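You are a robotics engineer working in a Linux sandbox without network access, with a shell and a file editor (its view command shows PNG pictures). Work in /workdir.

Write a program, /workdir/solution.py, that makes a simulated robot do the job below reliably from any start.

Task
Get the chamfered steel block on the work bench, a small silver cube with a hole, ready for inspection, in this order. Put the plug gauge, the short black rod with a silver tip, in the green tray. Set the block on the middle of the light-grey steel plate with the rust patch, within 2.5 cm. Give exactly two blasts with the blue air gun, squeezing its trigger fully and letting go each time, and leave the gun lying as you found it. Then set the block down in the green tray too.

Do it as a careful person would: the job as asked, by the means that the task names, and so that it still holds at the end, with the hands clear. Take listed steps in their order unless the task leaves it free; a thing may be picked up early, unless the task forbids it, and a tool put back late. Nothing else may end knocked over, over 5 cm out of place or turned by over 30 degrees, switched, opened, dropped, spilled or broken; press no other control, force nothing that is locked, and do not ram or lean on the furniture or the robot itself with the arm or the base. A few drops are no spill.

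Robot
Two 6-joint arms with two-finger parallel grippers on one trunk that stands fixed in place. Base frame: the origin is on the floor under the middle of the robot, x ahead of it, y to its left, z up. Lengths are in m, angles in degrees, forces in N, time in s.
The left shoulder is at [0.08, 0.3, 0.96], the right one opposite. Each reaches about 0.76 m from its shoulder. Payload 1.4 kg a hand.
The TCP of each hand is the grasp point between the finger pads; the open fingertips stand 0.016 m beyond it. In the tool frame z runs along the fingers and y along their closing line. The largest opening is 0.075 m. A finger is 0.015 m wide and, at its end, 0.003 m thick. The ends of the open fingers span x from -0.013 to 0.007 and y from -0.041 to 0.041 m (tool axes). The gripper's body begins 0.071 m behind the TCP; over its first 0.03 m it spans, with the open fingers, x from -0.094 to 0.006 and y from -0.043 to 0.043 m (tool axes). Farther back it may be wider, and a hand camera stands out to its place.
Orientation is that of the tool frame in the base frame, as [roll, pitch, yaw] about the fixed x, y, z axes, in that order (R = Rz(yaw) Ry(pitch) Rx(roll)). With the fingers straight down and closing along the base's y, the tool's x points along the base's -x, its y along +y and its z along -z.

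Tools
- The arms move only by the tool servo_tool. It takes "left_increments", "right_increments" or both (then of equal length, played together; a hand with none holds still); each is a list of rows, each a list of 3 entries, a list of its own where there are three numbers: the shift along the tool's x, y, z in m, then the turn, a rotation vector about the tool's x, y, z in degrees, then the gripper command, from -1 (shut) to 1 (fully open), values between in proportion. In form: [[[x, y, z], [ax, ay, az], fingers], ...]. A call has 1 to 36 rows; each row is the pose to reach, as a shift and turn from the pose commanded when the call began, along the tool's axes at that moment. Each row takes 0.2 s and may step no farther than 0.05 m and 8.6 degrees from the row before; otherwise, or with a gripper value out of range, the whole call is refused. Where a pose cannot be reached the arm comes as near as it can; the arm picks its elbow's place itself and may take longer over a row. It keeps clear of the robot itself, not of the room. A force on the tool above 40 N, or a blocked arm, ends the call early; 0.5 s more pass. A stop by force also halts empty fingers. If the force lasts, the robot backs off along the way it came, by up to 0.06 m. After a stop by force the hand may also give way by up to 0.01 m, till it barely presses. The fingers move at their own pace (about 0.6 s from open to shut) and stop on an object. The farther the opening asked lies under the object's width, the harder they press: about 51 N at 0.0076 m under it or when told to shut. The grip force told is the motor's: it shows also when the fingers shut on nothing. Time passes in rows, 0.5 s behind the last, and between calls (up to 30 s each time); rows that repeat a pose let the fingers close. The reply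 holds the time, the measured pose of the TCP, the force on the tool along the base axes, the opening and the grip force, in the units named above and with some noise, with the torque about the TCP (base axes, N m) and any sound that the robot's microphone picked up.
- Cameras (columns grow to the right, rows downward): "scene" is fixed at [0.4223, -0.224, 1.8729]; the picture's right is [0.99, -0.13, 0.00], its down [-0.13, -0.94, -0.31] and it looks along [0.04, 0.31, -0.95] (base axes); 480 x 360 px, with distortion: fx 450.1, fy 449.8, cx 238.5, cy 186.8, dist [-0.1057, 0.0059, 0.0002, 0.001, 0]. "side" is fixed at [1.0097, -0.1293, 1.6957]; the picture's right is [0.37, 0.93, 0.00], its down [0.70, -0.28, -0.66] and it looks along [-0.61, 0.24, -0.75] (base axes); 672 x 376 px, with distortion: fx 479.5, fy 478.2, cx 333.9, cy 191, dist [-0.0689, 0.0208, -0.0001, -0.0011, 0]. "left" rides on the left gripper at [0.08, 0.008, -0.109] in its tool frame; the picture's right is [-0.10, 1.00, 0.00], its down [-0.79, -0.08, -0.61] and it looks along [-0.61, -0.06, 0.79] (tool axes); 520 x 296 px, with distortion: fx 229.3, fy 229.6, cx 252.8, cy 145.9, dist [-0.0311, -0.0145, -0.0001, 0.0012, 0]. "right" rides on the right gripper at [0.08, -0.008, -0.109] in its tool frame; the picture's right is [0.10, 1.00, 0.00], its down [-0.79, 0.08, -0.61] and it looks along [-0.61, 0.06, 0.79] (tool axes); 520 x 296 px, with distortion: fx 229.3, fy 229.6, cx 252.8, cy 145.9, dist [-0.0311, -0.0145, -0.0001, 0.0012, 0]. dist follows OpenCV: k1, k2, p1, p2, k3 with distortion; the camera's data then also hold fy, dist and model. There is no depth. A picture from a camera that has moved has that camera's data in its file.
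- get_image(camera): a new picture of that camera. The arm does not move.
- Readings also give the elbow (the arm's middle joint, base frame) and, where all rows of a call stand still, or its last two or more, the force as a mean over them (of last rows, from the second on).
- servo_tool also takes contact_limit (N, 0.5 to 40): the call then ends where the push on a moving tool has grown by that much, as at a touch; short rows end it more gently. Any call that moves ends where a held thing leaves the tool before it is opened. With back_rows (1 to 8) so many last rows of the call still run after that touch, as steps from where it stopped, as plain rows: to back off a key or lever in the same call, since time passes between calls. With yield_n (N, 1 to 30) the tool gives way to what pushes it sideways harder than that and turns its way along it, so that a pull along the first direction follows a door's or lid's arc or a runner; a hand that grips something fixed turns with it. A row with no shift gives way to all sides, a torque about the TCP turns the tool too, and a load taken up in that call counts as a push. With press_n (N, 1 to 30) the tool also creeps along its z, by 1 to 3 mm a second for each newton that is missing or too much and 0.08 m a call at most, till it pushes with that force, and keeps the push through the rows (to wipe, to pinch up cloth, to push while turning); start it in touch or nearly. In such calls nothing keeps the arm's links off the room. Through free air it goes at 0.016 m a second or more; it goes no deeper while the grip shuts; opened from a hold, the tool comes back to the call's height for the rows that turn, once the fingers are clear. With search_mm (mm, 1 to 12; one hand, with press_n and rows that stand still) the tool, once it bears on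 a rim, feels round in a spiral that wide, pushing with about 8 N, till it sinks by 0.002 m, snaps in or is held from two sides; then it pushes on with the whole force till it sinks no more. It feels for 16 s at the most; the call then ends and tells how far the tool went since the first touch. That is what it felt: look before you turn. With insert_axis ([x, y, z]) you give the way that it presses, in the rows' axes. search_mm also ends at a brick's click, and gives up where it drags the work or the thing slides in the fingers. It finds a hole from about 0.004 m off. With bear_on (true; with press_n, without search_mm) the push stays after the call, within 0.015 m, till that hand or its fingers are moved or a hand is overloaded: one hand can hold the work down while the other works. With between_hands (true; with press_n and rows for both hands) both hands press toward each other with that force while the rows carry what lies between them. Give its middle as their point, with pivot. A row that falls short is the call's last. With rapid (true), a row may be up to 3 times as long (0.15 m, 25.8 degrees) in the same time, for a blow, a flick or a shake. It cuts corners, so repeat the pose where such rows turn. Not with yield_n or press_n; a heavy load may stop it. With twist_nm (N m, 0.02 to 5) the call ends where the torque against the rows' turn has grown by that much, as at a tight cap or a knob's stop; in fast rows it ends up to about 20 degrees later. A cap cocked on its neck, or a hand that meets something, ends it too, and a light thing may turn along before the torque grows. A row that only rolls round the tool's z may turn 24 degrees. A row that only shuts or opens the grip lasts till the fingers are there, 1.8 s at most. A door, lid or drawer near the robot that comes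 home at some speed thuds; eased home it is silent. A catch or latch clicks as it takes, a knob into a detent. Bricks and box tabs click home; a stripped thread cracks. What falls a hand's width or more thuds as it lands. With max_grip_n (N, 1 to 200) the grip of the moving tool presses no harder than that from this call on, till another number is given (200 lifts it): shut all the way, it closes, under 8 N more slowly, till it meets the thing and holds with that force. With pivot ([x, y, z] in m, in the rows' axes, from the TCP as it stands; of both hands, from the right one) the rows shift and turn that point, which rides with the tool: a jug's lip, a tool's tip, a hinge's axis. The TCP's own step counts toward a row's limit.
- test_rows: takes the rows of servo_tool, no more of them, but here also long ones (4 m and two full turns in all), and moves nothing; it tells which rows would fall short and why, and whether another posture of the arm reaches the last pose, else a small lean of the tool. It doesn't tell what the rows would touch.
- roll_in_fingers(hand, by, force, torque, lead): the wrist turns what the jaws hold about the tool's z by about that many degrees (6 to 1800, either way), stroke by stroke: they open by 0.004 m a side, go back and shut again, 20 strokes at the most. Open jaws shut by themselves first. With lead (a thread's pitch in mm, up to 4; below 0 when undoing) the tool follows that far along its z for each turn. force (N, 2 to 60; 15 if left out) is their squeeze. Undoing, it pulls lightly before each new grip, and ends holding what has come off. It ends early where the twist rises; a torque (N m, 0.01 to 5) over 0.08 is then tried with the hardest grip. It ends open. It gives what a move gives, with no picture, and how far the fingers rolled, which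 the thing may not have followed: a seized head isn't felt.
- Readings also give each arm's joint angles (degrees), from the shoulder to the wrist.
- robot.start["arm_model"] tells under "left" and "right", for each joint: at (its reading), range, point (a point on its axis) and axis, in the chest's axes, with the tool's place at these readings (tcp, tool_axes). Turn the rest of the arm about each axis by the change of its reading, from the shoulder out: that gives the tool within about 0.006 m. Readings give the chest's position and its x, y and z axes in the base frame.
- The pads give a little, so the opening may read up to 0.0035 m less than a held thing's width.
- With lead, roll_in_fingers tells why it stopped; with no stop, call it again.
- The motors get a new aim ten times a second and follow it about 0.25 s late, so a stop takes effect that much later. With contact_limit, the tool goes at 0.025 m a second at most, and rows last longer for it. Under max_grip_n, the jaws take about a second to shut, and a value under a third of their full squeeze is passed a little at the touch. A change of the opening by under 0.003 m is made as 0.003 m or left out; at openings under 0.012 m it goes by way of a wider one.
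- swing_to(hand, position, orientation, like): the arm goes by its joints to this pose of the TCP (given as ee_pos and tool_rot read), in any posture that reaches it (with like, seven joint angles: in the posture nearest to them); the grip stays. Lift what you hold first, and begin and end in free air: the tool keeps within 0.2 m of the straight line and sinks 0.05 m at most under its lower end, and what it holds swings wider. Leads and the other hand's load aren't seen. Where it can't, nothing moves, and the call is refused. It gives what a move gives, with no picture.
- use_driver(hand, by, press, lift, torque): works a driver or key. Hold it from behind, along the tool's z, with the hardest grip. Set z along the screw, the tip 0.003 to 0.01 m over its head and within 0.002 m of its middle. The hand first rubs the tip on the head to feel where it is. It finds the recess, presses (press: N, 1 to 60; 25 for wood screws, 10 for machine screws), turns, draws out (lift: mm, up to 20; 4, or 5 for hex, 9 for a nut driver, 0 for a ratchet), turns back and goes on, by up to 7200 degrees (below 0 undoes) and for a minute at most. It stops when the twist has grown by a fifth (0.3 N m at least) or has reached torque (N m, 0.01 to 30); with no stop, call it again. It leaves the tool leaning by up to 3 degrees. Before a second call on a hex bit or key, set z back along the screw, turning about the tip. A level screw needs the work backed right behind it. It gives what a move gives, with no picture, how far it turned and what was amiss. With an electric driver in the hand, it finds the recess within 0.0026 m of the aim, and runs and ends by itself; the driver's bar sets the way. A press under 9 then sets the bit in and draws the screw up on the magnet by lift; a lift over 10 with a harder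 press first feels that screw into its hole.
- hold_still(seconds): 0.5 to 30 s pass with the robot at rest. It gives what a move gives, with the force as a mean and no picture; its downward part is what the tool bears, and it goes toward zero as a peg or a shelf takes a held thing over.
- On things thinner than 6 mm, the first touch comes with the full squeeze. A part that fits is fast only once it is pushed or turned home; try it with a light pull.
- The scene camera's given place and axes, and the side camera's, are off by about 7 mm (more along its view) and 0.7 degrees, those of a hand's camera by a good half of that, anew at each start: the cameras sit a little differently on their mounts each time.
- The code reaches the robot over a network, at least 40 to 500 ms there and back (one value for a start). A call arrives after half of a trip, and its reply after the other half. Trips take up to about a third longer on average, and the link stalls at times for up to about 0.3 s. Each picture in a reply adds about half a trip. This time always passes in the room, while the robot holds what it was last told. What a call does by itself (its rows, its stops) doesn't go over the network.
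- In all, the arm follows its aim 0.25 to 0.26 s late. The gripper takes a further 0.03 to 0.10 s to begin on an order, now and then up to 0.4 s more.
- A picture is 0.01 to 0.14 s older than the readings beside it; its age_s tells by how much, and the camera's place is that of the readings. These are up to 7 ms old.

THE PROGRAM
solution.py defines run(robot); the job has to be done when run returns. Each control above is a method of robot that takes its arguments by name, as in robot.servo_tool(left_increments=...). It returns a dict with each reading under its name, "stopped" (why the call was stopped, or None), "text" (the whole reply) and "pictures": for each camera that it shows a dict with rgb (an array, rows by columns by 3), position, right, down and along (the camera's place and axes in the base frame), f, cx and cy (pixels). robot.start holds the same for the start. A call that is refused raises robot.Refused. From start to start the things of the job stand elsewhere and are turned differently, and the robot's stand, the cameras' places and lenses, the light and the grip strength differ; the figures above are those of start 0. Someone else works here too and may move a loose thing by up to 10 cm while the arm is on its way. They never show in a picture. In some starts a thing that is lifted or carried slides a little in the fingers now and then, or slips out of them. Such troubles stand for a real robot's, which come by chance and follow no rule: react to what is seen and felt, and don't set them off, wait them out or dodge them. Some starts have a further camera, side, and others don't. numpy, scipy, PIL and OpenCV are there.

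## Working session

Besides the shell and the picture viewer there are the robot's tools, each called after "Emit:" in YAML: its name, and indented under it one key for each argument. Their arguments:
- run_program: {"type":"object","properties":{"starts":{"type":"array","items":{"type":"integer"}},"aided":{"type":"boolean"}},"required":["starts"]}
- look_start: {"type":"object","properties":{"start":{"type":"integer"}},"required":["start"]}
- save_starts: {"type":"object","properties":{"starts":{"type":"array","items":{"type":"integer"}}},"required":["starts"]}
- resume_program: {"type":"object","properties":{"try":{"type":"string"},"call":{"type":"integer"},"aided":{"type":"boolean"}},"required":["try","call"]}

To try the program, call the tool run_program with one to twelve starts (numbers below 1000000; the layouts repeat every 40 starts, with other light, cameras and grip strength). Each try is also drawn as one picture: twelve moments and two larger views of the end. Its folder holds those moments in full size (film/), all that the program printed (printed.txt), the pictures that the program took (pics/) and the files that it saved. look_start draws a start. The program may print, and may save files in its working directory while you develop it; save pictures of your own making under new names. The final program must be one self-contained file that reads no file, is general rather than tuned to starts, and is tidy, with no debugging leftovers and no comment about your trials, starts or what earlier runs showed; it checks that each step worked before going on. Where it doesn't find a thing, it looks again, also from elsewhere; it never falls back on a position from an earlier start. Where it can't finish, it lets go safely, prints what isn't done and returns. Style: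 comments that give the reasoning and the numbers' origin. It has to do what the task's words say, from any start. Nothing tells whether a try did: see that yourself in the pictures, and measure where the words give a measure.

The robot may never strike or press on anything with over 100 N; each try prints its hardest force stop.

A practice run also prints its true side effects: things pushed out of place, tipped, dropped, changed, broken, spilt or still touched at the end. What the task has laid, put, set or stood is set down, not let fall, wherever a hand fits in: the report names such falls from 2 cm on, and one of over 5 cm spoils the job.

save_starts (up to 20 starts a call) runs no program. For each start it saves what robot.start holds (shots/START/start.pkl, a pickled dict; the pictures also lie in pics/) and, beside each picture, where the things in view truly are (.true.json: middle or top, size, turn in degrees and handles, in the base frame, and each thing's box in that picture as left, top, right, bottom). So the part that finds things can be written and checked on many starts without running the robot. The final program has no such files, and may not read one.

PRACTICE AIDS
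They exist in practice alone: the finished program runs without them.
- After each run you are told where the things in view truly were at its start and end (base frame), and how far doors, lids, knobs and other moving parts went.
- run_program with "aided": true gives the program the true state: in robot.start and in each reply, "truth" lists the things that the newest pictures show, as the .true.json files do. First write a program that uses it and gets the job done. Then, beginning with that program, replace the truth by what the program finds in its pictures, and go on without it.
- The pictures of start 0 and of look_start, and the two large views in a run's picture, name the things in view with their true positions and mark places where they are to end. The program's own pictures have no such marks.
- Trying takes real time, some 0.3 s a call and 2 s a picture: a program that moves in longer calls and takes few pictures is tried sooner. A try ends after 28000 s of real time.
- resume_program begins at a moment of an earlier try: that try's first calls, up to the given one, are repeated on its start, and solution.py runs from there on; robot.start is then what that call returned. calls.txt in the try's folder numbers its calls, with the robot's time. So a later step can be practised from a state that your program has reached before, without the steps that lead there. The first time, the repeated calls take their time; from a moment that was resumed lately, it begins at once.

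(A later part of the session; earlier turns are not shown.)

```bash
cd /workdir; python3 dev/survey.py > dev/survey.txt; cat > dev/tab.py <<'E'
import pickle, json, numpy as np
for s in range(40):
    d=pickle.load(open(f'shots/{s}/start.pkl','rb'))
    T={}
    for c in d['pictures']:
        for t in json.load(open(f'shots/{s}/pics/000_{c}.true.json'))['things']:
            if 'top' in t: continue
            T[t['name']]=t
    def f(n):
        t=T.get(n)
        return 'None' if t is None else f"{t['centre'][0]:.3f},{t['centre'][1]:.3f},{t.get('yaw'):.0f}"
    print(s,len(d['pictures']),'gauge',f('plug gauge'),'plate',f('steel plate'),'blk',f('chamfered steel block'),'gun',f('air blow gun'),'tray',f('green tray'),T['steel plate']['centre'][2], d['left_ee_pos'][0],d['right_ee_pos'][0])
E
python3 dev/tab.py
```

```text
0 4 gauge 0.510,0.000,180 plate 0.510,0.000,-90 blk 0.614,-0.118,-118 gun 0.503,-0.195,-4 tray 0.560,0.175,-180 0.908 0.3033 0.3068
1 4 gauge 0.510,0.000,180 plate 0.510,0.000,-90 blk 0.673,-0.093,134 gun 0.503,-0.195,-4 tray 0.603,0.192,-10 0.908 0.3026 0.3052
2 4 gauge 0.560,0.000,180 plate 0.560,0.000,-90 blk 0.524,-0.105,-21 gun 0.553,-0.195,-4 tray 0.647,0.180,174 0.908 0.3986 0.3978
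3 4 gauge 0.510,-0.050,180 plate 0.510,-0.050,-90 blk 0.664,-0.168,-132 gun 0.503,-0.245,-4 tray 0.560,0.125,-180 0.908 0.3068 0.3079
4 4 gauge 0.608,0.099,135 plate 0.608,0.099,-135 blk 0.654,-0.132,149 gun 0.465,-0.033,-49 tray 0.793,0.163,134 0.908 0.3941 0.3053
5 4 gauge 0.560,-0.050,180 plate 0.560,-0.050,-90 blk 0.676,-0.159,173 gun 0.553,-0.245,-4 tray 0.610,0.125,-180 0.908 0.397 0.3067
6 4 gauge 0.510,-0.050,180 plate 0.510,-0.050,-90 blk 0.661,-0.151,-111 gun 0.503,-0.245,-4 tray 0.581,0.146,-14 0.908 0.3025 0.3072
7 4 gauge 0.510,-0.050,180 plate 0.510,-0.050,-90 blk 0.682,-0.147,116 gun 0.503,-0.245,-4 tray 0.573,0.156,-24 0.908 0.3032 0.3061
8 4 gauge 0.560,0.000,180 plate 0.560,0.000,-90 blk 0.710,-0.092,15 gun 0.553,-0.195,-4 tray 0.596,0.174,-177 0.908 0.3074 0.3976
9 4 gauge 0.510,0.000,180 plate 0.510,0.000,-90 blk 0.520,-0.102,-102 gun 0.503,-0.195,-4 tray 0.601,0.185,-1 0.908 0.3067 0.305
10 4 gauge 0.610,0.000,180 plate 0.610,0.000,-90 blk 0.807,-0.112,-129 gun 0.603,-0.195,-4 tray 0.640,0.204,-11 0.908 0.3948 0.3984
11 4 gauge 0.560,0.000,180 plate 0.560,0.000,-90 blk 0.552,-0.113,-13 gun 0.553,-0.195,-4 tray 0.610,0.175,-180 0.908 0.3978 0.3994
12 4 gauge 0.610,0.000,180 plate 0.610,0.000,-90 blk 0.597,-0.103,107 gun 0.603,-0.195,-4 tray 0.660,0.175,-180 0.908 0.3982 0.3978
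13 4 gauge 0.510,0.000,180 plate 0.510,0.000,-90 blk 0.611,-0.121,-59 gun 0.503,-0.195,-4 tray 0.554,0.200,-180 0.908 0.3078 0.3067
14 4 gauge 0.560,0.000,180 plate 0.560,0.000,-90 blk 0.705,-0.117,29 gun 0.553,-0.195,-4 tray 0.558,0.217,-84 0.908 0.3055 0.3971
15 4 gauge 0.560,0.100,180 plate 0.560,0.100,-90 blk 0.733,0.080,147 gun 0.553,-0.095,-4 tray 0.641,0.300,167 0.908 0.3995 0.3979
16 4 gauge 0.510,0.000,180 plate 0.510,0.000,-90 blk 0.529,-0.115,-5 gun 0.503,-0.195,-4 tray 0.560,0.175,-180 0.908 0.3053 0.307
17 4 gauge 0.610,0.050,180 plate 0.610,0.050,-90 blk 0.739,-0.059,-78 gun 0.603,-0.145,-4 tray 0.633,0.250,-1 0.908 0.3974 0.3983
18 4 gauge 0.560,0.000,180 plate 0.560,0.000,-90 blk 0.533,-0.102,-120 gun 0.553,-0.195,-4 tray 0.655,0.195,171 0.908 0.3952 0.3979
19 4 gauge 0.510,0.000,180 plate 0.510,0.000,-90 blk 0.681,-0.146,-91 gun 0.503,-0.194,-5 tray 0.508,0.227,-87 0.908 0.3054 0.309
20 4 gauge 0.510,-0.050,180 plate 0.510,-0.050,-90 blk 0.650,-0.121,-57 gun 0.503,-0.245,-4 tray 0.627,0.138,174 0.908 0.3058 0.3065
21 4 gauge 0.560,0.000,180 plate 0.560,0.000,-90 blk 0.708,-0.040,165 gun 0.553,-0.195,-4 tray 0.621,0.182,-178 0.908 0.3981 0.3983
22 4 gauge 0.510,0.000,180 plate 0.510,0.000,-90 blk 0.620,-0.126,-153 gun 0.503,-0.195,-4 tray 0.560,0.175,-180 0.908 0.3048 0.3069
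23 4 gauge 0.510,-0.050,180 plate 0.510,-0.050,-90 blk 0.474,-0.162,-116 gun 0.503,-0.245,-4 tray 0.536,0.146,5 0.908 0.3062 0.3069
24 4 gauge 0.560,0.000,180 plate 0.560,0.000,-90 blk 0.748,-0.052,109 gun 0.553,-0.195,-4 tray 0.610,0.175,-180 0.908 0.3975 0.3978
25 4 gauge 0.560,0.000,180 plate 0.560,0.000,-90 blk 0.691,0.015,159 gun 0.553,-0.195,-4 tray 0.595,0.187,179 0.908 0.3042 0.3976
26 4 gauge 0.510,-0.050,180 plate 0.510,-0.050,-90 blk 0.671,-0.196,120 gun 0.511,-0.243,-30 tray 0.551,0.146,1 0.908 0.306 0.3054
27 4 gauge 0.610,0.000,180 plate 0.610,0.000,-90 blk 0.615,-0.119,-64 gun 0.603,-0.195,-4 tray 0.635,0.184,-174 0.908 0.3976 0.3975
28 4 gauge 0.510,-0.050,180 plate 0.510,-0.050,-90 blk 0.627,-0.045,44 gun 0.503,-0.245,-4 tray 0.551,0.125,4 0.908 0.3061 0.3065
29 4 gauge 0.610,0.000,180 plate 0.610,0.000,-90 blk 0.798,-0.074,-151 gun 0.603,-0.195,-4 tray 0.647,0.209,-23 0.908 0.3975 0.3985
30 4 gauge 0.560,0.000,180 plate 0.560,0.000,-90 blk 0.766,-0.102,-145 gun 0.553,-0.195,-4 tray 0.610,0.175,-180 0.908 0.3969 0.3936
31 4 gauge 0.610,0.000,180 plate 0.610,0.000,-90 blk 0.651,-0.123,166 gun 0.603,-0.195,-4 tray 0.636,0.190,177 0.908 0.3971 0.397
32 4 gauge 0.560,0.050,180 plate 0.560,0.050,-90 blk 0.679,-0.071,37 gun 0.553,-0.145,-4 tray 0.615,0.234,0 0.908 0.3978 0.3976
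33 4 gauge 0.510,-0.050,180 plate 0.510,-0.050,-90 blk 0.677,-0.096,-170 gun 0.503,-0.245,-4 tray 0.557,0.155,-3 0.908 0.3053 0.3085
34 4 gauge 0.560,-0.050,-180 plate 0.560,-0.050,-90 blk 0.678,-0.107,-17 gun 0.553,-0.245,-4 tray 0.610,0.142,8 0.908 0.3981 0.3054
35 4 gauge 0.560,-0.050,180 plate 0.560,-0.050,-90 blk 0.702,-0.126,4 gun 0.553,-0.245,-4 tray 0.600,0.152,-16 0.908 0.3982 0.3057
36 4 gauge 0.510,0.050,180 plate 0.510,0.050,-90 blk 0.715,-0.068,160 gun 0.503,-0.145,-4 tray 0.583,0.233,-179 0.908 0.3058 0.3064
37 4 gauge 0.560,0.100,180 plate 0.560,0.100,-90 blk 0.718,0.108,-173 gun 0.553,-0.095,-4 tray 0.606,0.279,-7 0.908 0.3055 0.4006
38 4 gauge 0.560,0.050,180 plate 0.560,0.050,-90 blk 0.724,-0.149,-85 gun 0.552,-0.145,-1 tray 0.552,0.332,96 0.908 0.3059 0.3951
39 4 gauge 0.560,0.050,180 plate 0.560,0.050,-90 blk 0.693,0.009,133 gun 0.553,-0.145,-4 tray 0.610,0.225,-180 0.908 0.3964 0.3996
```

View /workdir/dev/sheet0.png

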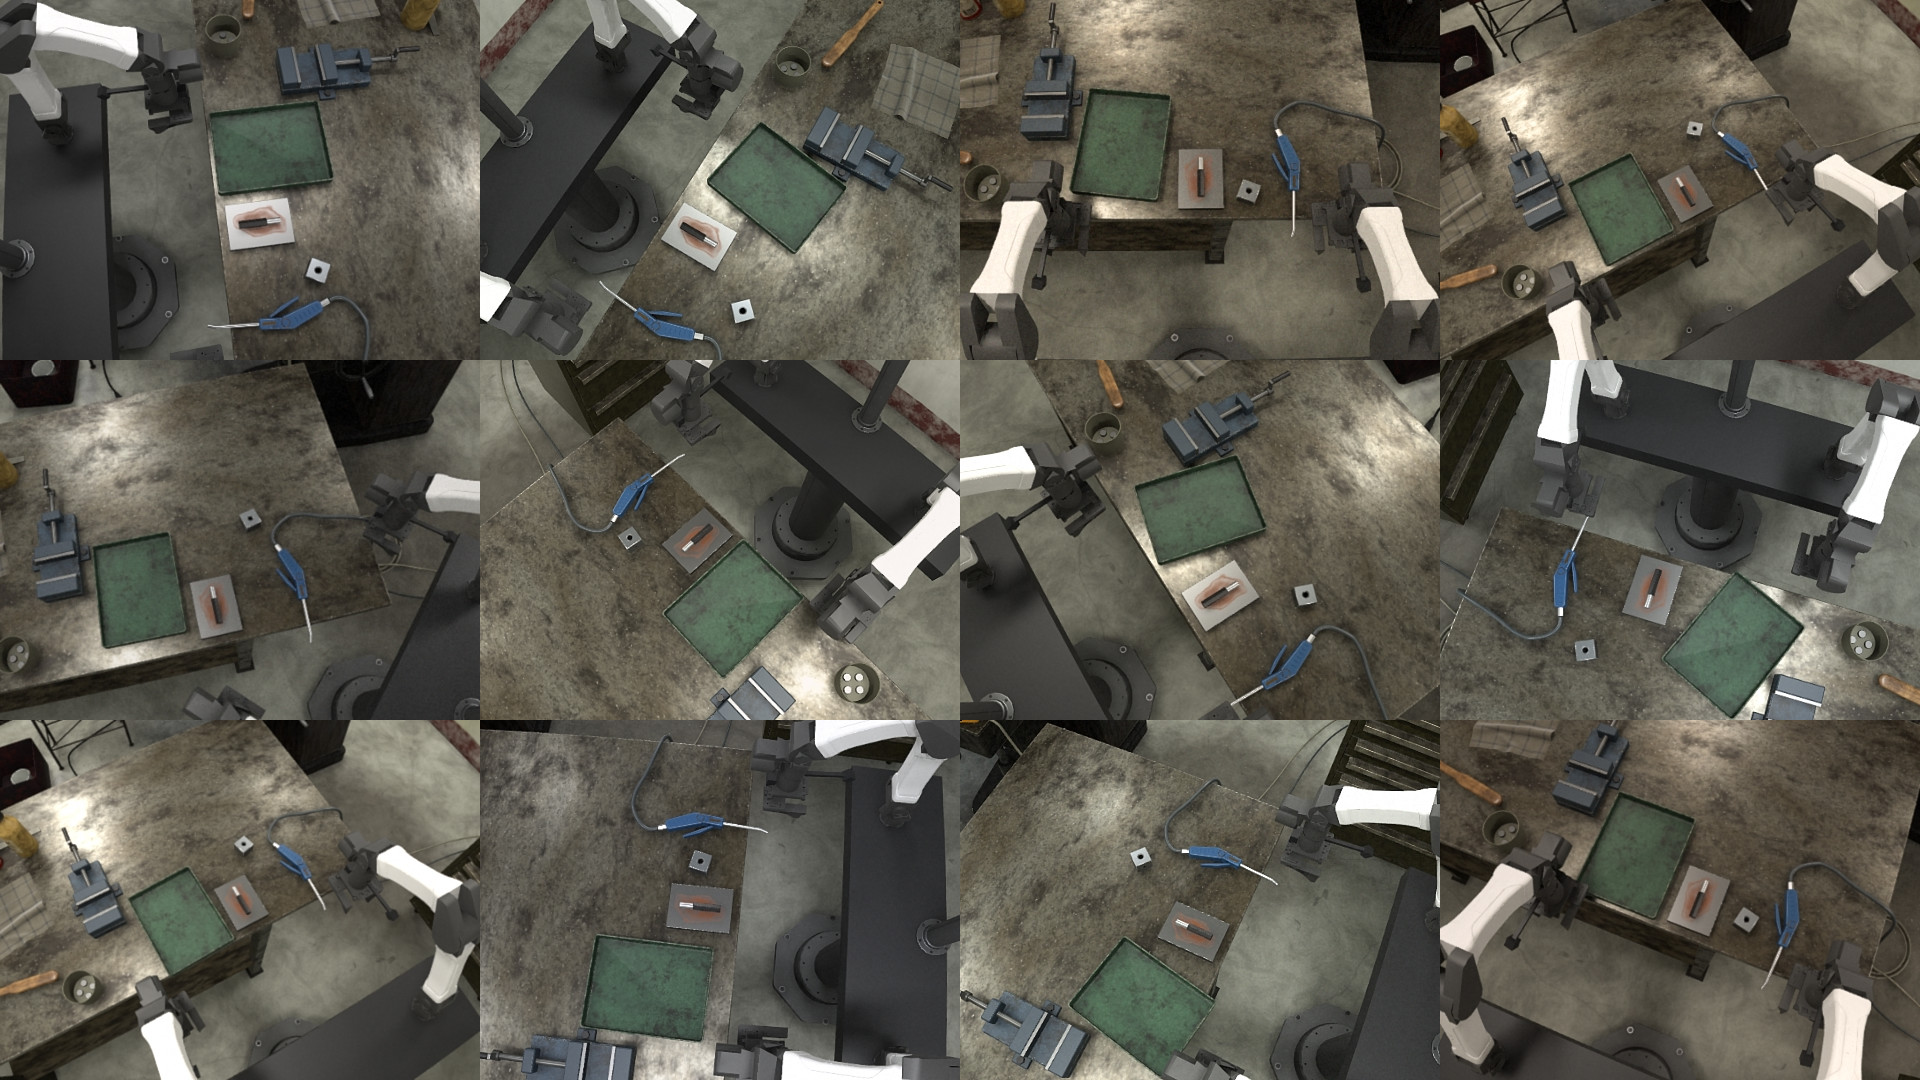

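View /workdir/dev/sheet12.png

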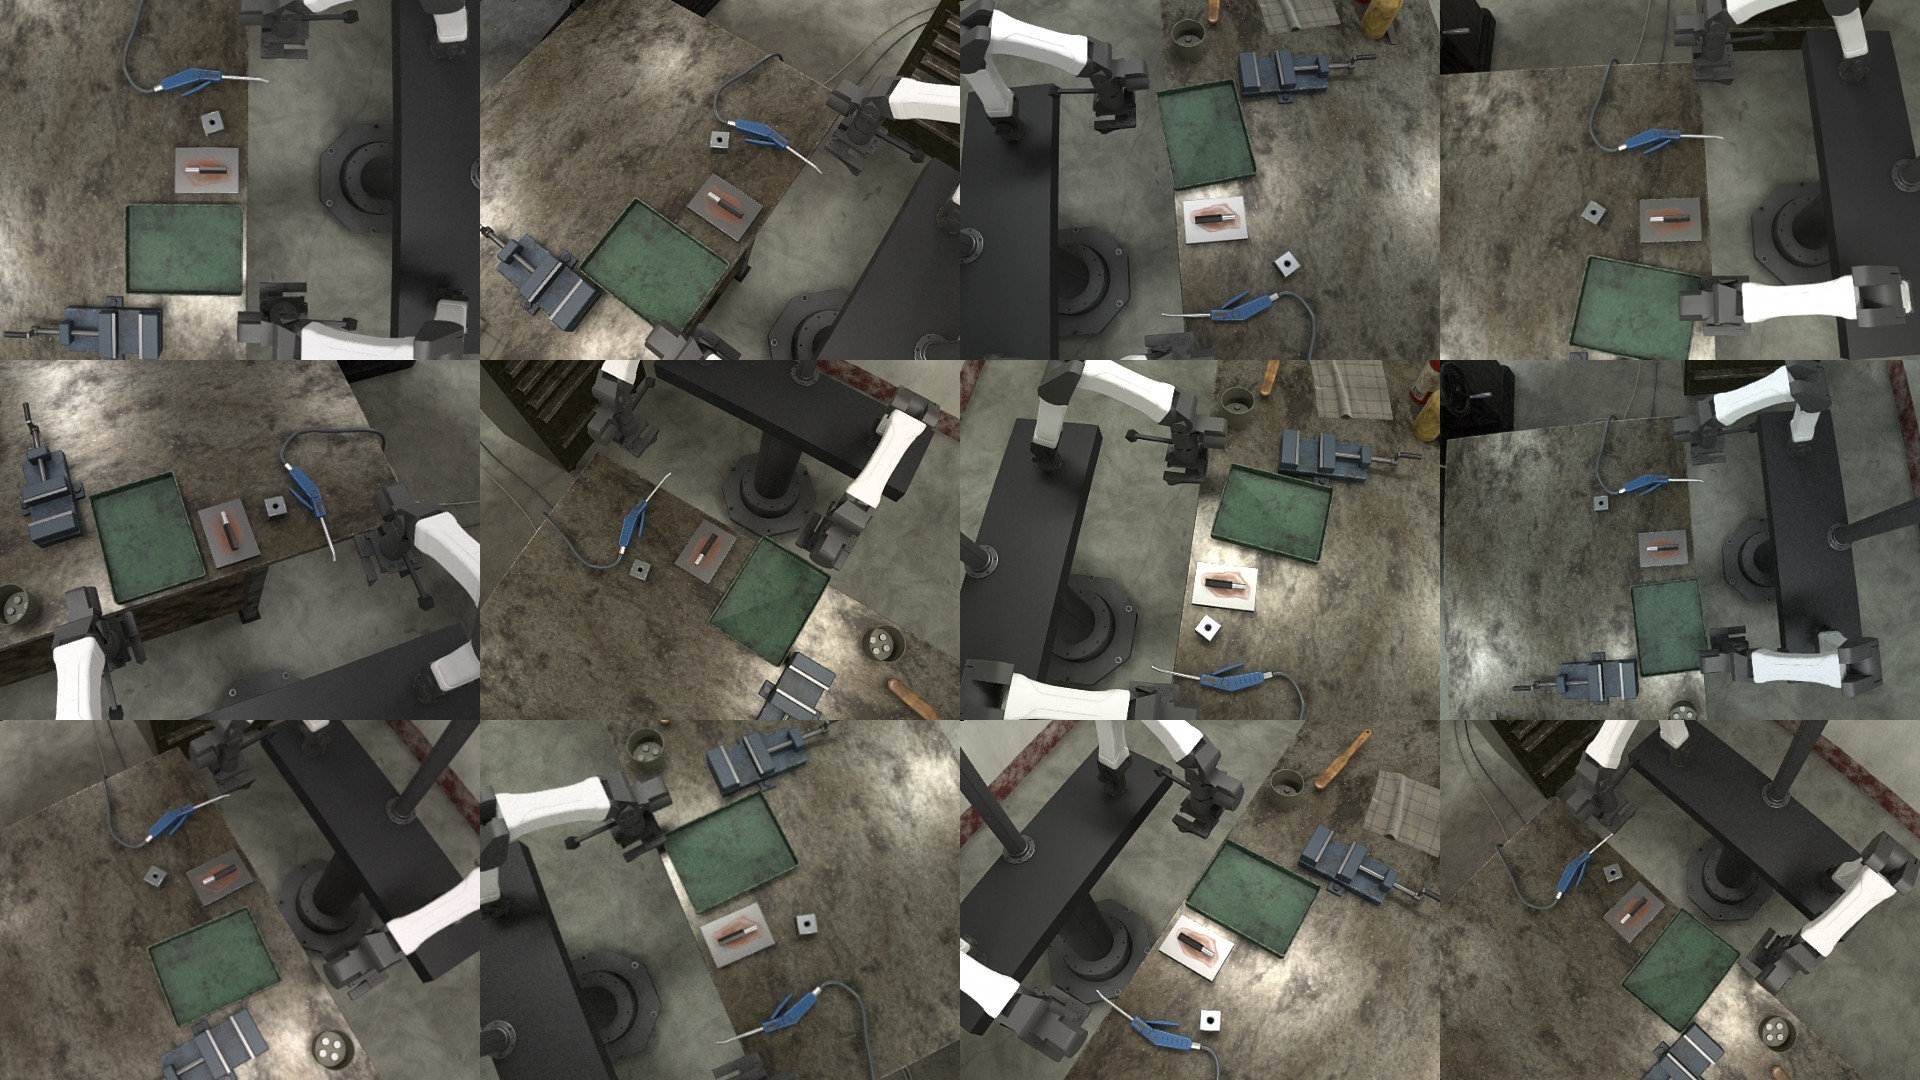

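View /workdir/dev/sheet24.png

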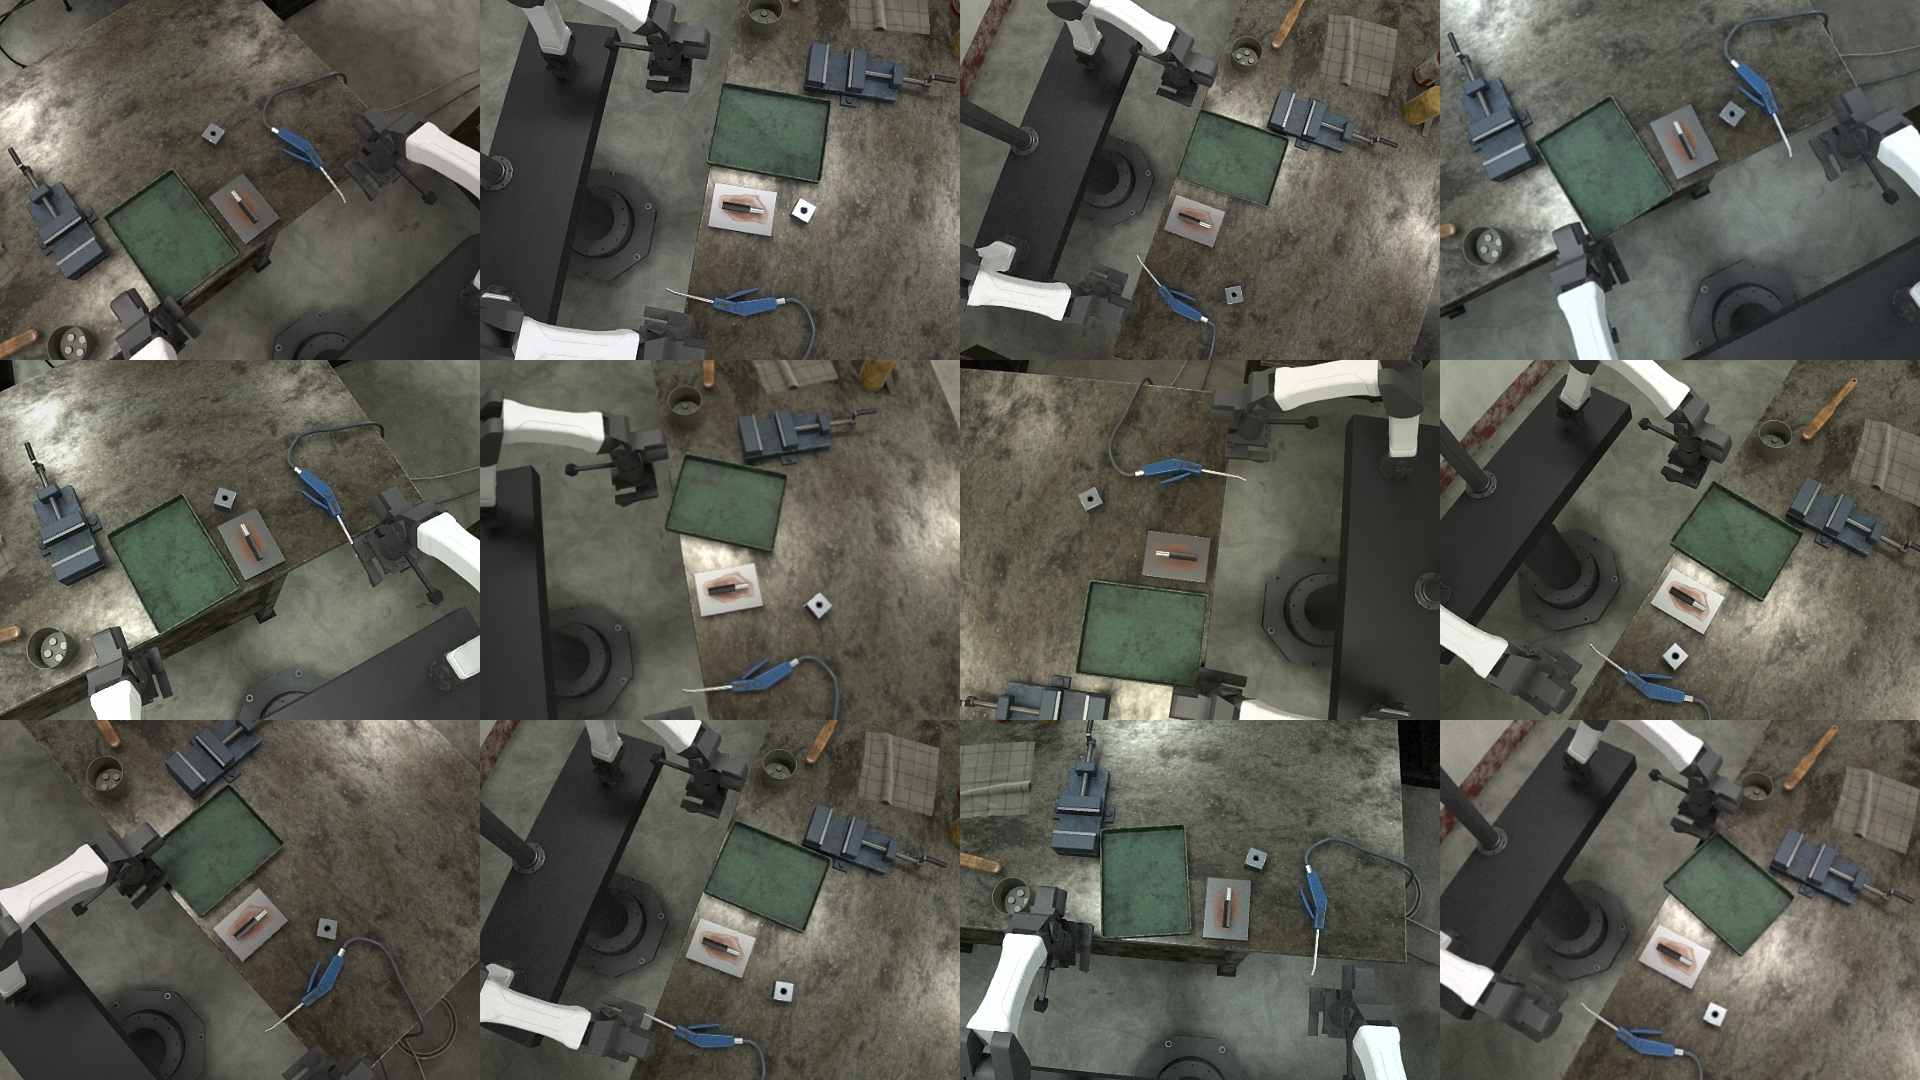

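```bash
cd /workdir; cat > dev/common.py <<'E'
import pickle, json, numpy as np, cv2
from PIL import Image
def load(s):
    d=pickle.load(open(f'/workdir/shots/{s}/start.pkl','rb'))
    T={}
    for c in d['pictures']:
        for t in json.load(open(f'/workdir/shots/{s}/pics/000_{c}.true.json'))['things']:
            if 'top' in t: continue
            T[t['name']]=t
    return d,T
def project(p,X):
    X=np.asarray(X,float)
    R=np.array([p['right'],p['down'],p['along']])
    c=(X-np.asarray(p['position']))@R.T
    x=c[...,0]/c[...,2]; y=c[...,1]/c[...,2]
    k1,k2,p1,p2,k3=p['dist']
    r2=x*x+y*y
    g=1+k1*r2+k2*r2*r2+k3*r2**3
    xd=x*g+2*p1*x*y+p2*(r2+2*x*x); yd=y*g+p1*(r2+2*y*y)+2*p2*x*y
    return np.stack([p['f']*xd+p['cx'],p['fy']*yd+p['cy']],-1)
def ortho(p,c,half,res,z):
    n=int(2*half/res)
    u=(np.arange(n)-n/2+.5)*res
    X=np.stack([c[0]-u[:,None]+0*u[None],c[1]-u[None]+0*u[:,None],np.full((n,n),z)],-1)
    uv=project(p,X).astype(np.float32)
    return cv2.remap(p['rgb'],uv[...,0],uv[...,1],cv2.INTER_CUBIC)
E
cat > dev/z.py <<'E'
from common import *
r=[]
for s in [0,2,7,9]:
    d,T=load(s)
    c=T['air blow gun']['centre']
    r.append(np.vstack([ortho(d['pictures'][k],[c[0]+0.04,c[1]+.1],.2,.001,.915) for k in ['scene','side']]))
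Image.fromarray(np.hstack(r)).save('/workdir/dev/o.png')
E
cd dev; python3 z.py
```

```text
(no output)
```

View /workdir/dev/o.png

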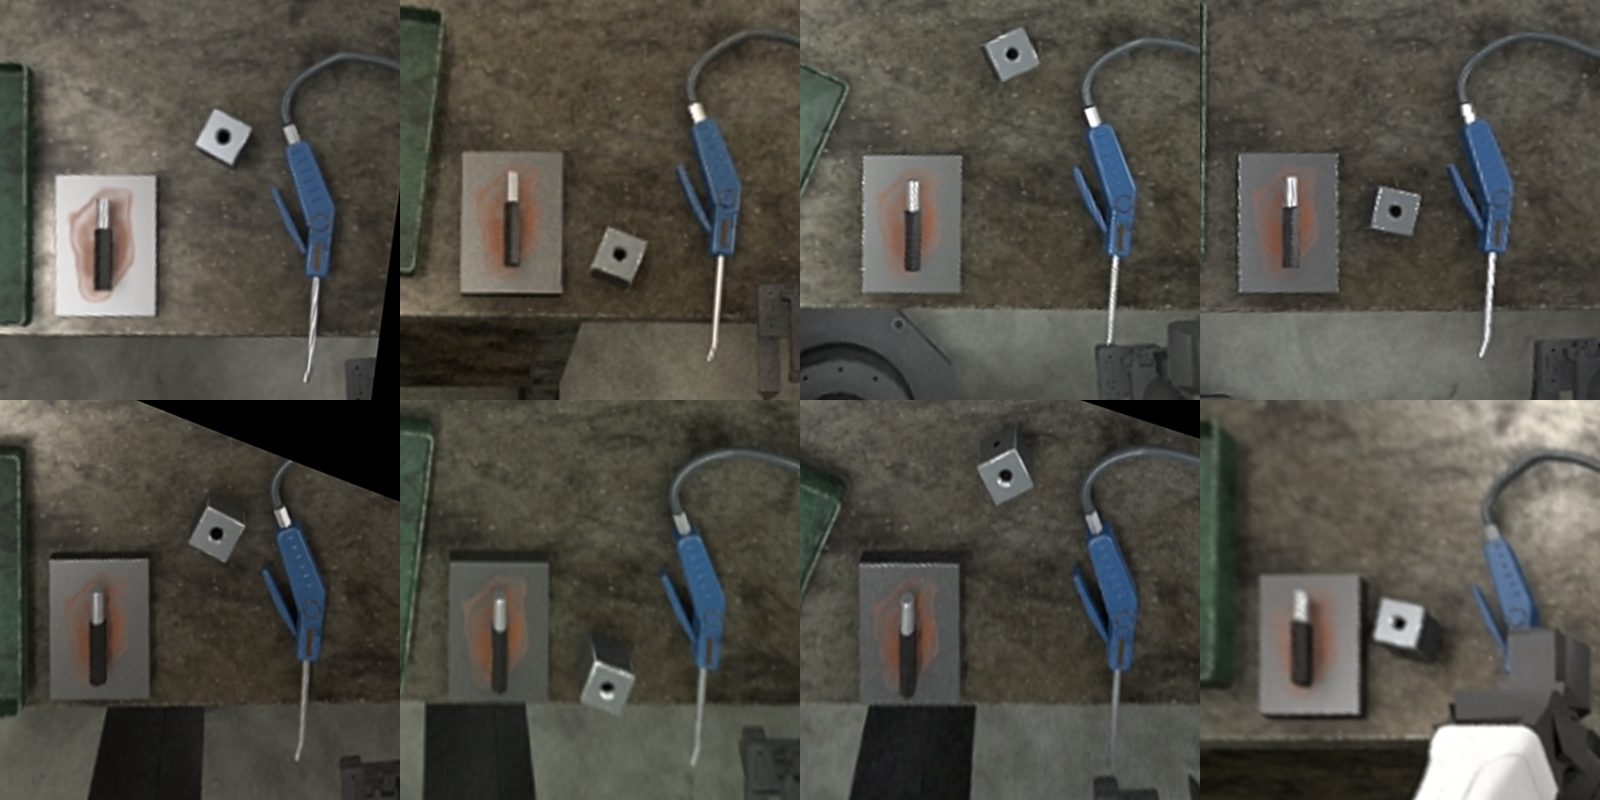

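```bash
cd /workdir/dev; cat > kin.py <<'E'
import numpy as np
from scipy.spatial.transform import Rotation as Rot
from scipy.optimize import least_squares
class Arm:
    def __init__(s,m,chest):
        s.idx=[0,1,3,4,5,6]
        s.at=np.radians(m['at'])[s.idx]; s.rng=np.radians(m['range'])[s.idx]
        s.pt=np.array(m['point'])[s.idx]+chest; s.ax=np.array(m['axis'])[s.idx]; s.ax/=np.linalg.norm(s.ax,axis=1)[:,None]
        s.tcp=np.array(m['tcp'])+chest; s.R=Rot.from_matrix(np.array(m['tool_axes']).T).as_matrix()
    def fk(s,q):
        p,R=s.tcp,s.R
        for i in range(5,-1,-1):
            Q=Rot.from_rotvec(s.ax[i]*(q[i]-s.at[i])).as_matrix()
            p=s.pt[i]+Q@(p-s.pt[i]); R=Q@R
        return p,R
    def ik(s,p,R,q0=None):
        def f(q):
            a,B=s.fk(q); return np.r_[a-p,0.2*Rot.from_matrix(B@R.T).as_rotvec()]
        r=least_squares(f,s.at if q0 is None else q0,bounds=(s.rng[:,0],s.rng[:,1]))
        return r.x,np.linalg.norm(r.fun)
def toolR(az,tilt,roll=0):
    return (Rot.from_euler('z',az,degrees=True)*Rot.from_euler('y',-tilt,degrees=True)*Rot.from_matrix(np.diag([-1.,1,-1]))*Rot.from_euler('z',roll,degrees=True)).as_matrix()
E
cat > reach.py <<'E'
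from common import *; from kin import *
d,T=load(0)
A={h:Arm(d['arm_model'][h],np.array(d['chest position'])) for h in ['left','right']}
a=A['right']
for tilt in [0,15,30,40,45,50,55,60,65,70,75,80,90]:
    lo,hi=0.4,0.9
    for i in range(12):
        m=(lo+hi)/2
        q,e=a.ik(np.array([0.06+m,-.3,.925]),toolR(0,tilt))
        if e<5e-4: lo=m;qq=q
        else: hi=m
    print(tilt,round(lo,3),np.degrees(qq).round(0),'cam dz',round((toolR(0,tilt)@[.08,0,-.109])[2],3))
for s in range(40):
    d,T=load(s); b=T['chamfered steel block']; p=np.array(b['centre']); p[2]=.925
    best=[]
    for h,a in A.items():
        v=p-a.pt[0]; az0=np.degrees(np.arctan2(v[1],v[0]))
        az=az0+(b['yaw']-az0+45)%90-45
        t=next((t for t in range(0,92,2) if a.ik(p,toolR(az,t))[1]<1e-3),None) if np.hypot(*v[:2])<.78 else None
        best.append((h,round(np.hypot(*v[:2]),3),round(az-az0),t))
    print(s,best)
E
python3 reach.py
```

```text
0 0.438 [-0. 54. 37. 88. 90. -0.] cam dz 0.109
15 0.513 [-0. 66. 14. 85. 90. -0.] cam dz 0.085
30 0.581 [-0. 68. 14. 68. 90. -0.] cam dz 0.054
40 0.626 [-0. 70. 14. 56. 90. -0.] cam dz 0.032
45 0.648 [-0. 71. 14. 50. 90. -0.] cam dz 0.021
50 0.669 [-0. 73. 14. 43. 90. -0.] cam dz 0.009
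55 0.689 [-0. 74. 14. 37. 90. -0.] cam dz -0.003
60 0.708 [-0. 76. 14. 30. 90. -0.] cam dz -0.015
65 0.725 [-0. 78. 14. 23. 90. -0.] cam dz -0.026
70 0.74 [-0. 80. 14. 16. 90. -0.] cam dz -0.038
75 0.753 [-0. 82. 14.  9. 90. -0.] cam dz -0.049
80 0.763 [-0. 84. 14.  2. 90. -0.] cam dz -0.06
90 0.777 [ -0.  89.  14. -13.  90.  -0.] cam dz -0.08
0 [('left', np.float64(0.694), 9, 58), ('right', np.float64(0.583), 44, 40)]
1 [('left', np.float64(0.728), -13, 68), ('right', np.float64(0.647), 25, 50)]
2 [('left', np.float64(0.616), 20, 40), ('right', np.float64(0.503), -44, 14)]
3 [('left', np.float64(0.764), -4, 82), ('right', np.float64(0.618), 36, 46)]
4 [('left', np.float64(0.735), 5, 70), ('right', np.float64(0.617), 43, 50)]
5 [('left', np.float64(0.768), 30, None), ('right', np.float64(0.632), -20, 44)]
6 [('left', np.float64(0.752), 16, 78), ('right', np.float64(0.619), -35, 46)]
7 [('left', np.float64(0.766), -28, None), ('right', np.float64(0.641), 12, 44)]
8 [('left', np.float64(0.759), -44, None), ('right', np.float64(0.683), -3, 54)]
9 [('left', np.float64(0.611), 29, 42), ('right', np.float64(0.501), -35, 14)]
10 [('left', np.float64(0.853), -10, None), ('right', np.float64(0.77), 37, None)]
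11 [('left', np.float64(0.643), 27, 48), ('right', np.float64(0.527), -34, 20)]
12 [('left', np.float64(0.672), -36, 60), ('right', np.float64(0.572), -3, 28)]
13 [('left', np.float64(0.694), -22, 60), ('right', np.float64(0.58), 13, 32)]
14 [('left', np.float64(0.768), -28, None), ('right', np.float64(0.671), 13, 52)]
15 [('left', np.float64(0.708), -15, 62), ('right', np.float64(0.773), 28, None)]
16 [('left', np.float64(0.626), 36, 48), ('right', np.float64(0.504), -27, 14)]
17 [('left', np.float64(0.768), 40, None), ('right', np.float64(0.721), -8, 64)]
18 [('left', np.float64(0.621), 10, 40), ('right', np.float64(0.513), 37, 18)]
19 [('left', np.float64(0.765), 35, None), ('right', np.float64(0.64), -15, 44)]
20 [('left', np.float64(0.725), -21, 70), ('right', np.float64(0.617), 16, 40)]
21 [('left', np.float64(0.732), 13, 70), ('right', np.float64(0.698), -37, 70)]
22 [('left', np.float64(0.704), -26, 64), ('right', np.float64(0.587), 10, 32)]
23 [('left', np.float64(0.62), 22, 42), ('right', np.float64(0.437), -44, 0)]
24 [('left', np.float64(0.773), -44, None), ('right', np.float64(0.732), -1, 68)]
25 [('left', np.float64(0.693), 3, 56), ('right', np.float64(0.705), 42, 78)]
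26 [('left', np.float64(0.787), -21, None), ('right', np.float64(0.62), 20, 42)]
27 [('left', np.float64(0.696), -27, 62), ('right', np.float64(0.584), 8, 32)]
28 [('left', np.float64(0.664), -15, 50), ('right', np.float64(0.622), 20, 42)]
29 [('left', np.float64(0.828), -34, None), ('right', np.float64(0.772), 12, 90)]
30 [('left', np.float64(0.813), -25, None), ('right', np.float64(0.733), 19, 72)]
31 [('left', np.float64(0.727), 22, 70), ('right', np.float64(0.617), -31, 44)]
32 [('left', np.float64(0.722), -22, 70), ('right', np.float64(0.66), 17, 50)]
33 [('left', np.float64(0.733), 43, None), ('right', np.float64(0.65), -8, 46)]
34 [('left', np.float64(0.74), 16, 74), ('right', np.float64(0.648), -34, 52)]
35 [('left', np.float64(0.771), 38, None), ('right', np.float64(0.665), -11, 50)]
36 [('left', np.float64(0.751), 9, 76), ('right', np.float64(0.695), -39, 70)]
37 [('left', np.float64(0.686), 23, 58), ('right', np.float64(0.774), -25, None)]
38 [('left', np.float64(0.802), 39, None), ('right', np.float64(0.681), -8, 54)]
39 [('left', np.float64(0.697), -22, 62), ('right', np.float64(0.705), 17, 62)]
```

```bash
cd /workdir; cat > dev/lib0.py <<'E'
import numpy as np, pickle, time
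from scipy.spatial.transform import Rotation as Rot
def toolR(az,tilt,roll=0):
    return (Rot.from_euler('z',az,degrees=True)*Rot.from_euler('y',-tilt,degrees=True)*Rot.from_matrix(np.diag([-1.,1,-1]))*Rot.from_euler('z',roll,degrees=True)).as_matrix()
def pose(r,h):
    return np.array(r[h+'_ee_pos']),Rot.from_euler('xyz',r[h+'_tool_rot'],degrees=True).as_matrix()
class X:
    def __init__(s,robot):
        s.robot=robot; s.r=robot.start; s.cmd={h:pose(s.r,h) for h in('left','right')}; s.g={'left':1,'right':1}; s.log=[]
    def go(s,h,p,R=None,g=None,step=.04,astep=7,hold=0,show=False,**kw):
        p0,R0=s.cmd[h]; p=np.array(p,float); R=R0 if R is None else R
        if g is not None: s.g[h]=g
        d=R0.T@(p-p0); w=Rot.from_matrix(R0.T@R).as_rotvec(degrees=True)
        n=int(max(1,np.ceil(np.linalg.norm(d)/step),np.ceil(np.linalg.norm(w)/astep)))
        rows=[[(d*k/n).tolist(),(w*k/n).tolist(),s.g[h]] for k in range(1,n+1)]
        rows+=[rows[-1]]*hold
        s.r=s.robot.servo_tool(**{h+'_increments':rows},**kw)
        s.cmd[h]=(p,R)
        a,B=pose(s.r,h)
        print('t',s.r['t'],h,'cmd',p.round(4),'err',(a-p).round(4),Rot.from_matrix(B@R.T).as_rotvec(degrees=True).round(1),'F',s.r[h+'_wrist_force'],'op',s.r[h+'_opening'],s.r[h+'_grip_force'],'q',s.r[h+'_joint angles'],s.r['stopped'],list(s.r['pictures']))
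        if show: print(s.r['text'])
        s.log.append(s.r)
        return s.r
    def look(s,c):
        r=s.robot.get_image(camera=c); s.log.append(r); return r
    def save(s): pickle.dump(s.log,open('log.pkl','wb'))
E
cat dev/lib0.py > solution.py; cat >> solution.py <<'E'
def run(robot):
    x=X(robot)
    p,R=x.cmd['right']
    x.go('right',p+[0,0,.15],show=True)
    r=x.look('right'); print(r.keys()); print(r['text'])
    x.go('right',[.5,-.25,1.1],toolR(10,30))
    x.look('right');x.look('scene')
    x.go('right',[.56,-.15,1.05],toolR(15,45))
    x.look('right');x.look('scene');x.look('side')
    x.go('right',[.72,-.08,1.03],toolR(18,75))
    x.look('right');x.look('scene');x.look('side')
    x.go('right',[.75,-.02,1.03],toolR(20,75))
    r=x.go('right',[.75,-.02,.92],toolR(20,75),contact_limit=10,show=True)
    x.look('right');x.look('scene');x.look('side')
    print(robot.hold_still(seconds=1)['text'])
    print(robot.test_rows(right_increments=[[[0,0,.1],[0,0,0],1]]))
    x.save()
E
```

```text
(no output)
```

Emit:
run_program:
  starts: [0]
  aided: true

```text
start 0: the program ran to its end; ended at 15 s after 20 calls; force stops 0; side effects: block done is still touched; picture: runs/004_start0/film.png
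truly, at the start (base frame, m): plug gauge middle [0.51, 0.0, 0.925], turned 180.0 degrees; green tray middle [0.56, 0.175, 0.914], turned -180.0 degrees; chamfered steel block middle [0.614, -0.118, 0.918], turned -118.0 degrees; steel plate middle [0.51, 0.0, 0.908], turned -90.0 degrees; blue air gun trigger middle [0.536, -0.18, 0.91], turned to -0.0 degrees (shut 0.0, open 14.0); green tray top [0.56, 0.175, 0.902], turned 179.0 degrees; air blow gun middle [0.503, -0.195, 0.911], turned -4.0 degrees; scrap tin middle [0.49, 0.48, 0.93], turned -180.0 degrees; steel slug middle [0.49, 0.499, 0.908], turned -180.0 degrees; wire brush middle [0.58, 0.66, 0.92], turned -100.0 degrees; vice jaw middle [0.738, 0.36, 0.943], slid to 0.0 (shut -0.03, open 0.052)
truly, at the end (base frame, m): plug gauge middle [0.51, 0.0, 0.925], turned 180.0 degrees; green tray middle [0.56, 0.175, 0.914], turned -180.0 degrees; chamfered steel block middle [0.614, -0.118, 0.918], turned -118.0 degrees; steel plate middle [0.51, 0.0, 0.908], turned -90.0 degrees; blue air gun trigger middle [0.536, -0.18, 0.91], turned to -0.0 degrees (shut 0.0, open 14.0); green tray top [0.56, 0.175, 0.902], turned 179.0 degrees; scrap tin middle [0.49, 0.48, 0.93], turned -180.0 degrees; air blow gun middle [0.503, -0.195, 0.911], turned -4.0 degrees; steel slug middle [0.49, 0.499, 0.908], turned -180.0 degrees; vice jaw middle [0.738, 0.36, 0.943], slid to 0.0 (shut -0.03, open 0.052); wire brush middle [0.58, 0.66, 0.92], turned -100.0 degrees; vice crank middle [0.904, 0.36, 0.961], turned to 0.0 degrees (shut 0.0, open 360.0)
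truly, parts that move: blue air gun trigger turns from 0 (shut) to 14 (open) degrees: -0 at the start, -0 to -0 on the way, -0 at the end; vice jaw slides from -30 (shut) to 52 (open) mm: 0 at the start, 0 to 0 on the way, 0 at the end; vice crank turns from 0 (shut) to 360 (open) degrees: 0 at the start, 0 to 0 on the way, 0 at the end
[9.0, 4.1, 1.9]
right_mean force: [10.1, 3.48, 2.11]
right_moment: [-0.09, 0.26, 0.09]
right_opening: 0.075
right_grip_force: 0.1
right_joint angles: [21.3, 64.7, 0.0, 29.5, 11.0, 92.0, 0.4]
right_elbow: [0.3009, -0.206, 1.073]
chest position: [-0.0002, -0.0, 0.96]
chest axes: [[1.0, 0.0, 0.0], [0.0, 1.0, 0.0], [0.0, 0.0, 1.0]]
{'stopped': None, 'text': 'right hand would fall short: row 1 (row 1: the arm is stretched; short by 0.091 m and 0.0 degrees; no clear posture reaches the last pose from here)', 'right hand would fall short': 'row 1 (row 1: the arm is stretched; short by 0.091 m and 0.0 degrees; no clear posture reaches the last pose from here)', 'truth': [{'name': 'plug gauge', 'centre': [0.51, 0.0, 0.925], 'size': [0.09, 0.016, 0.018], 'yaw': 180.0, 'tilt': 0, 'foot_top_z': [0.916, 0.934]}, {'name': 'green tray', 'centre': [0.56, 0.175, 0.914], 'size': [0.26, 0.2, 0.028], 'yaw': -180.0, 'tilt': 0, 'foot_top_z': [0.9, 0.928]}, {'name': 'chamfered steel block', 'centre': [0.614, -0.118, 0.918], 'size': [0.042, 0.042, 0.036], 'yaw': -118.0, 'tilt': 0, 'foot_top_z': [0.9, 0.936]}, {'name': 'steel plate', 'centre': [0.51, 0.0, 0.908], 'size': [0.1, 0.14, 0.016], 'yaw': -90.0, 'tilt': 0, 'foot_top_z': [0.9, 0.916]}, {'name': 'blue air gun trigger', 'centre': [0.536, -0.18, 0.91], 'handles': [[0.549, -0.17, 0.91]], 'moves': 'turns', 'axis': [0.0, 0.0, -1.0], 'pivot': [0.502, -0.197, 0.91], 'now': -0.0, 'shut_open': [0.0, 14.0]}, {'name':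 'green tray', 'top': [0.56, 0.175, 0.902], 'size': [0.24, 0.18], 'yaw': 179.0}, {'name': 'scrap tin', 'centre': [0.49, 0.48, 0.93], 'size': [0.086, 0.084, 0.06], 'yaw': -180.0, 'tilt': 0, 'foot_top_z': [0.9, 0.96]}, {'name': 'air blow gun', 'centre': [0.503, -0.195, 0.911], 'size': [0.256, 0.057, 0.022], 'yaw': -4.0, 'tilt': 0, 'foot_top_z': [0.9, 0.922]}, {'name': 'steel slug', 'centre': [0.49, 0.499, 0.908], 'size': [0.018, 0.018, 0.008], 'yaw': -180.0, 'tilt': 0, 'foot_top_z': [0.904, 0.912]}, {'name': 'vice jaw', 'centre': [0.738, 0.36, 0.943], 'moves': 'slides', 'axis': [-1.0, 0.0, 0.0], 'now': 0.0, 'shut_open': [-0.03, 0.052]}, {'name': 'wire brush', 'centre': [0.58, 0.66, 0.92], 'size': [0.266, 0.03, 0.04], 'yaw': -100.0, 'tilt': 0, 'foot_top_z': [0.9, 0.94], 'handles': [[0.593, 0.735, 0.933]]}, {'name': 'vice crank', 'centre': [0.904, 0.36, 0.961], 'handles': [[0.924, 0.36, 0.976]], 'moves': 'turns', 'axis': [-1.0, 0.0, 0.0], 'pivot': [0.892, 0.36, 0.944], 'now': 0.0, 'shut_open': [0.0, 360.0]}], 'pictures': {}}
```

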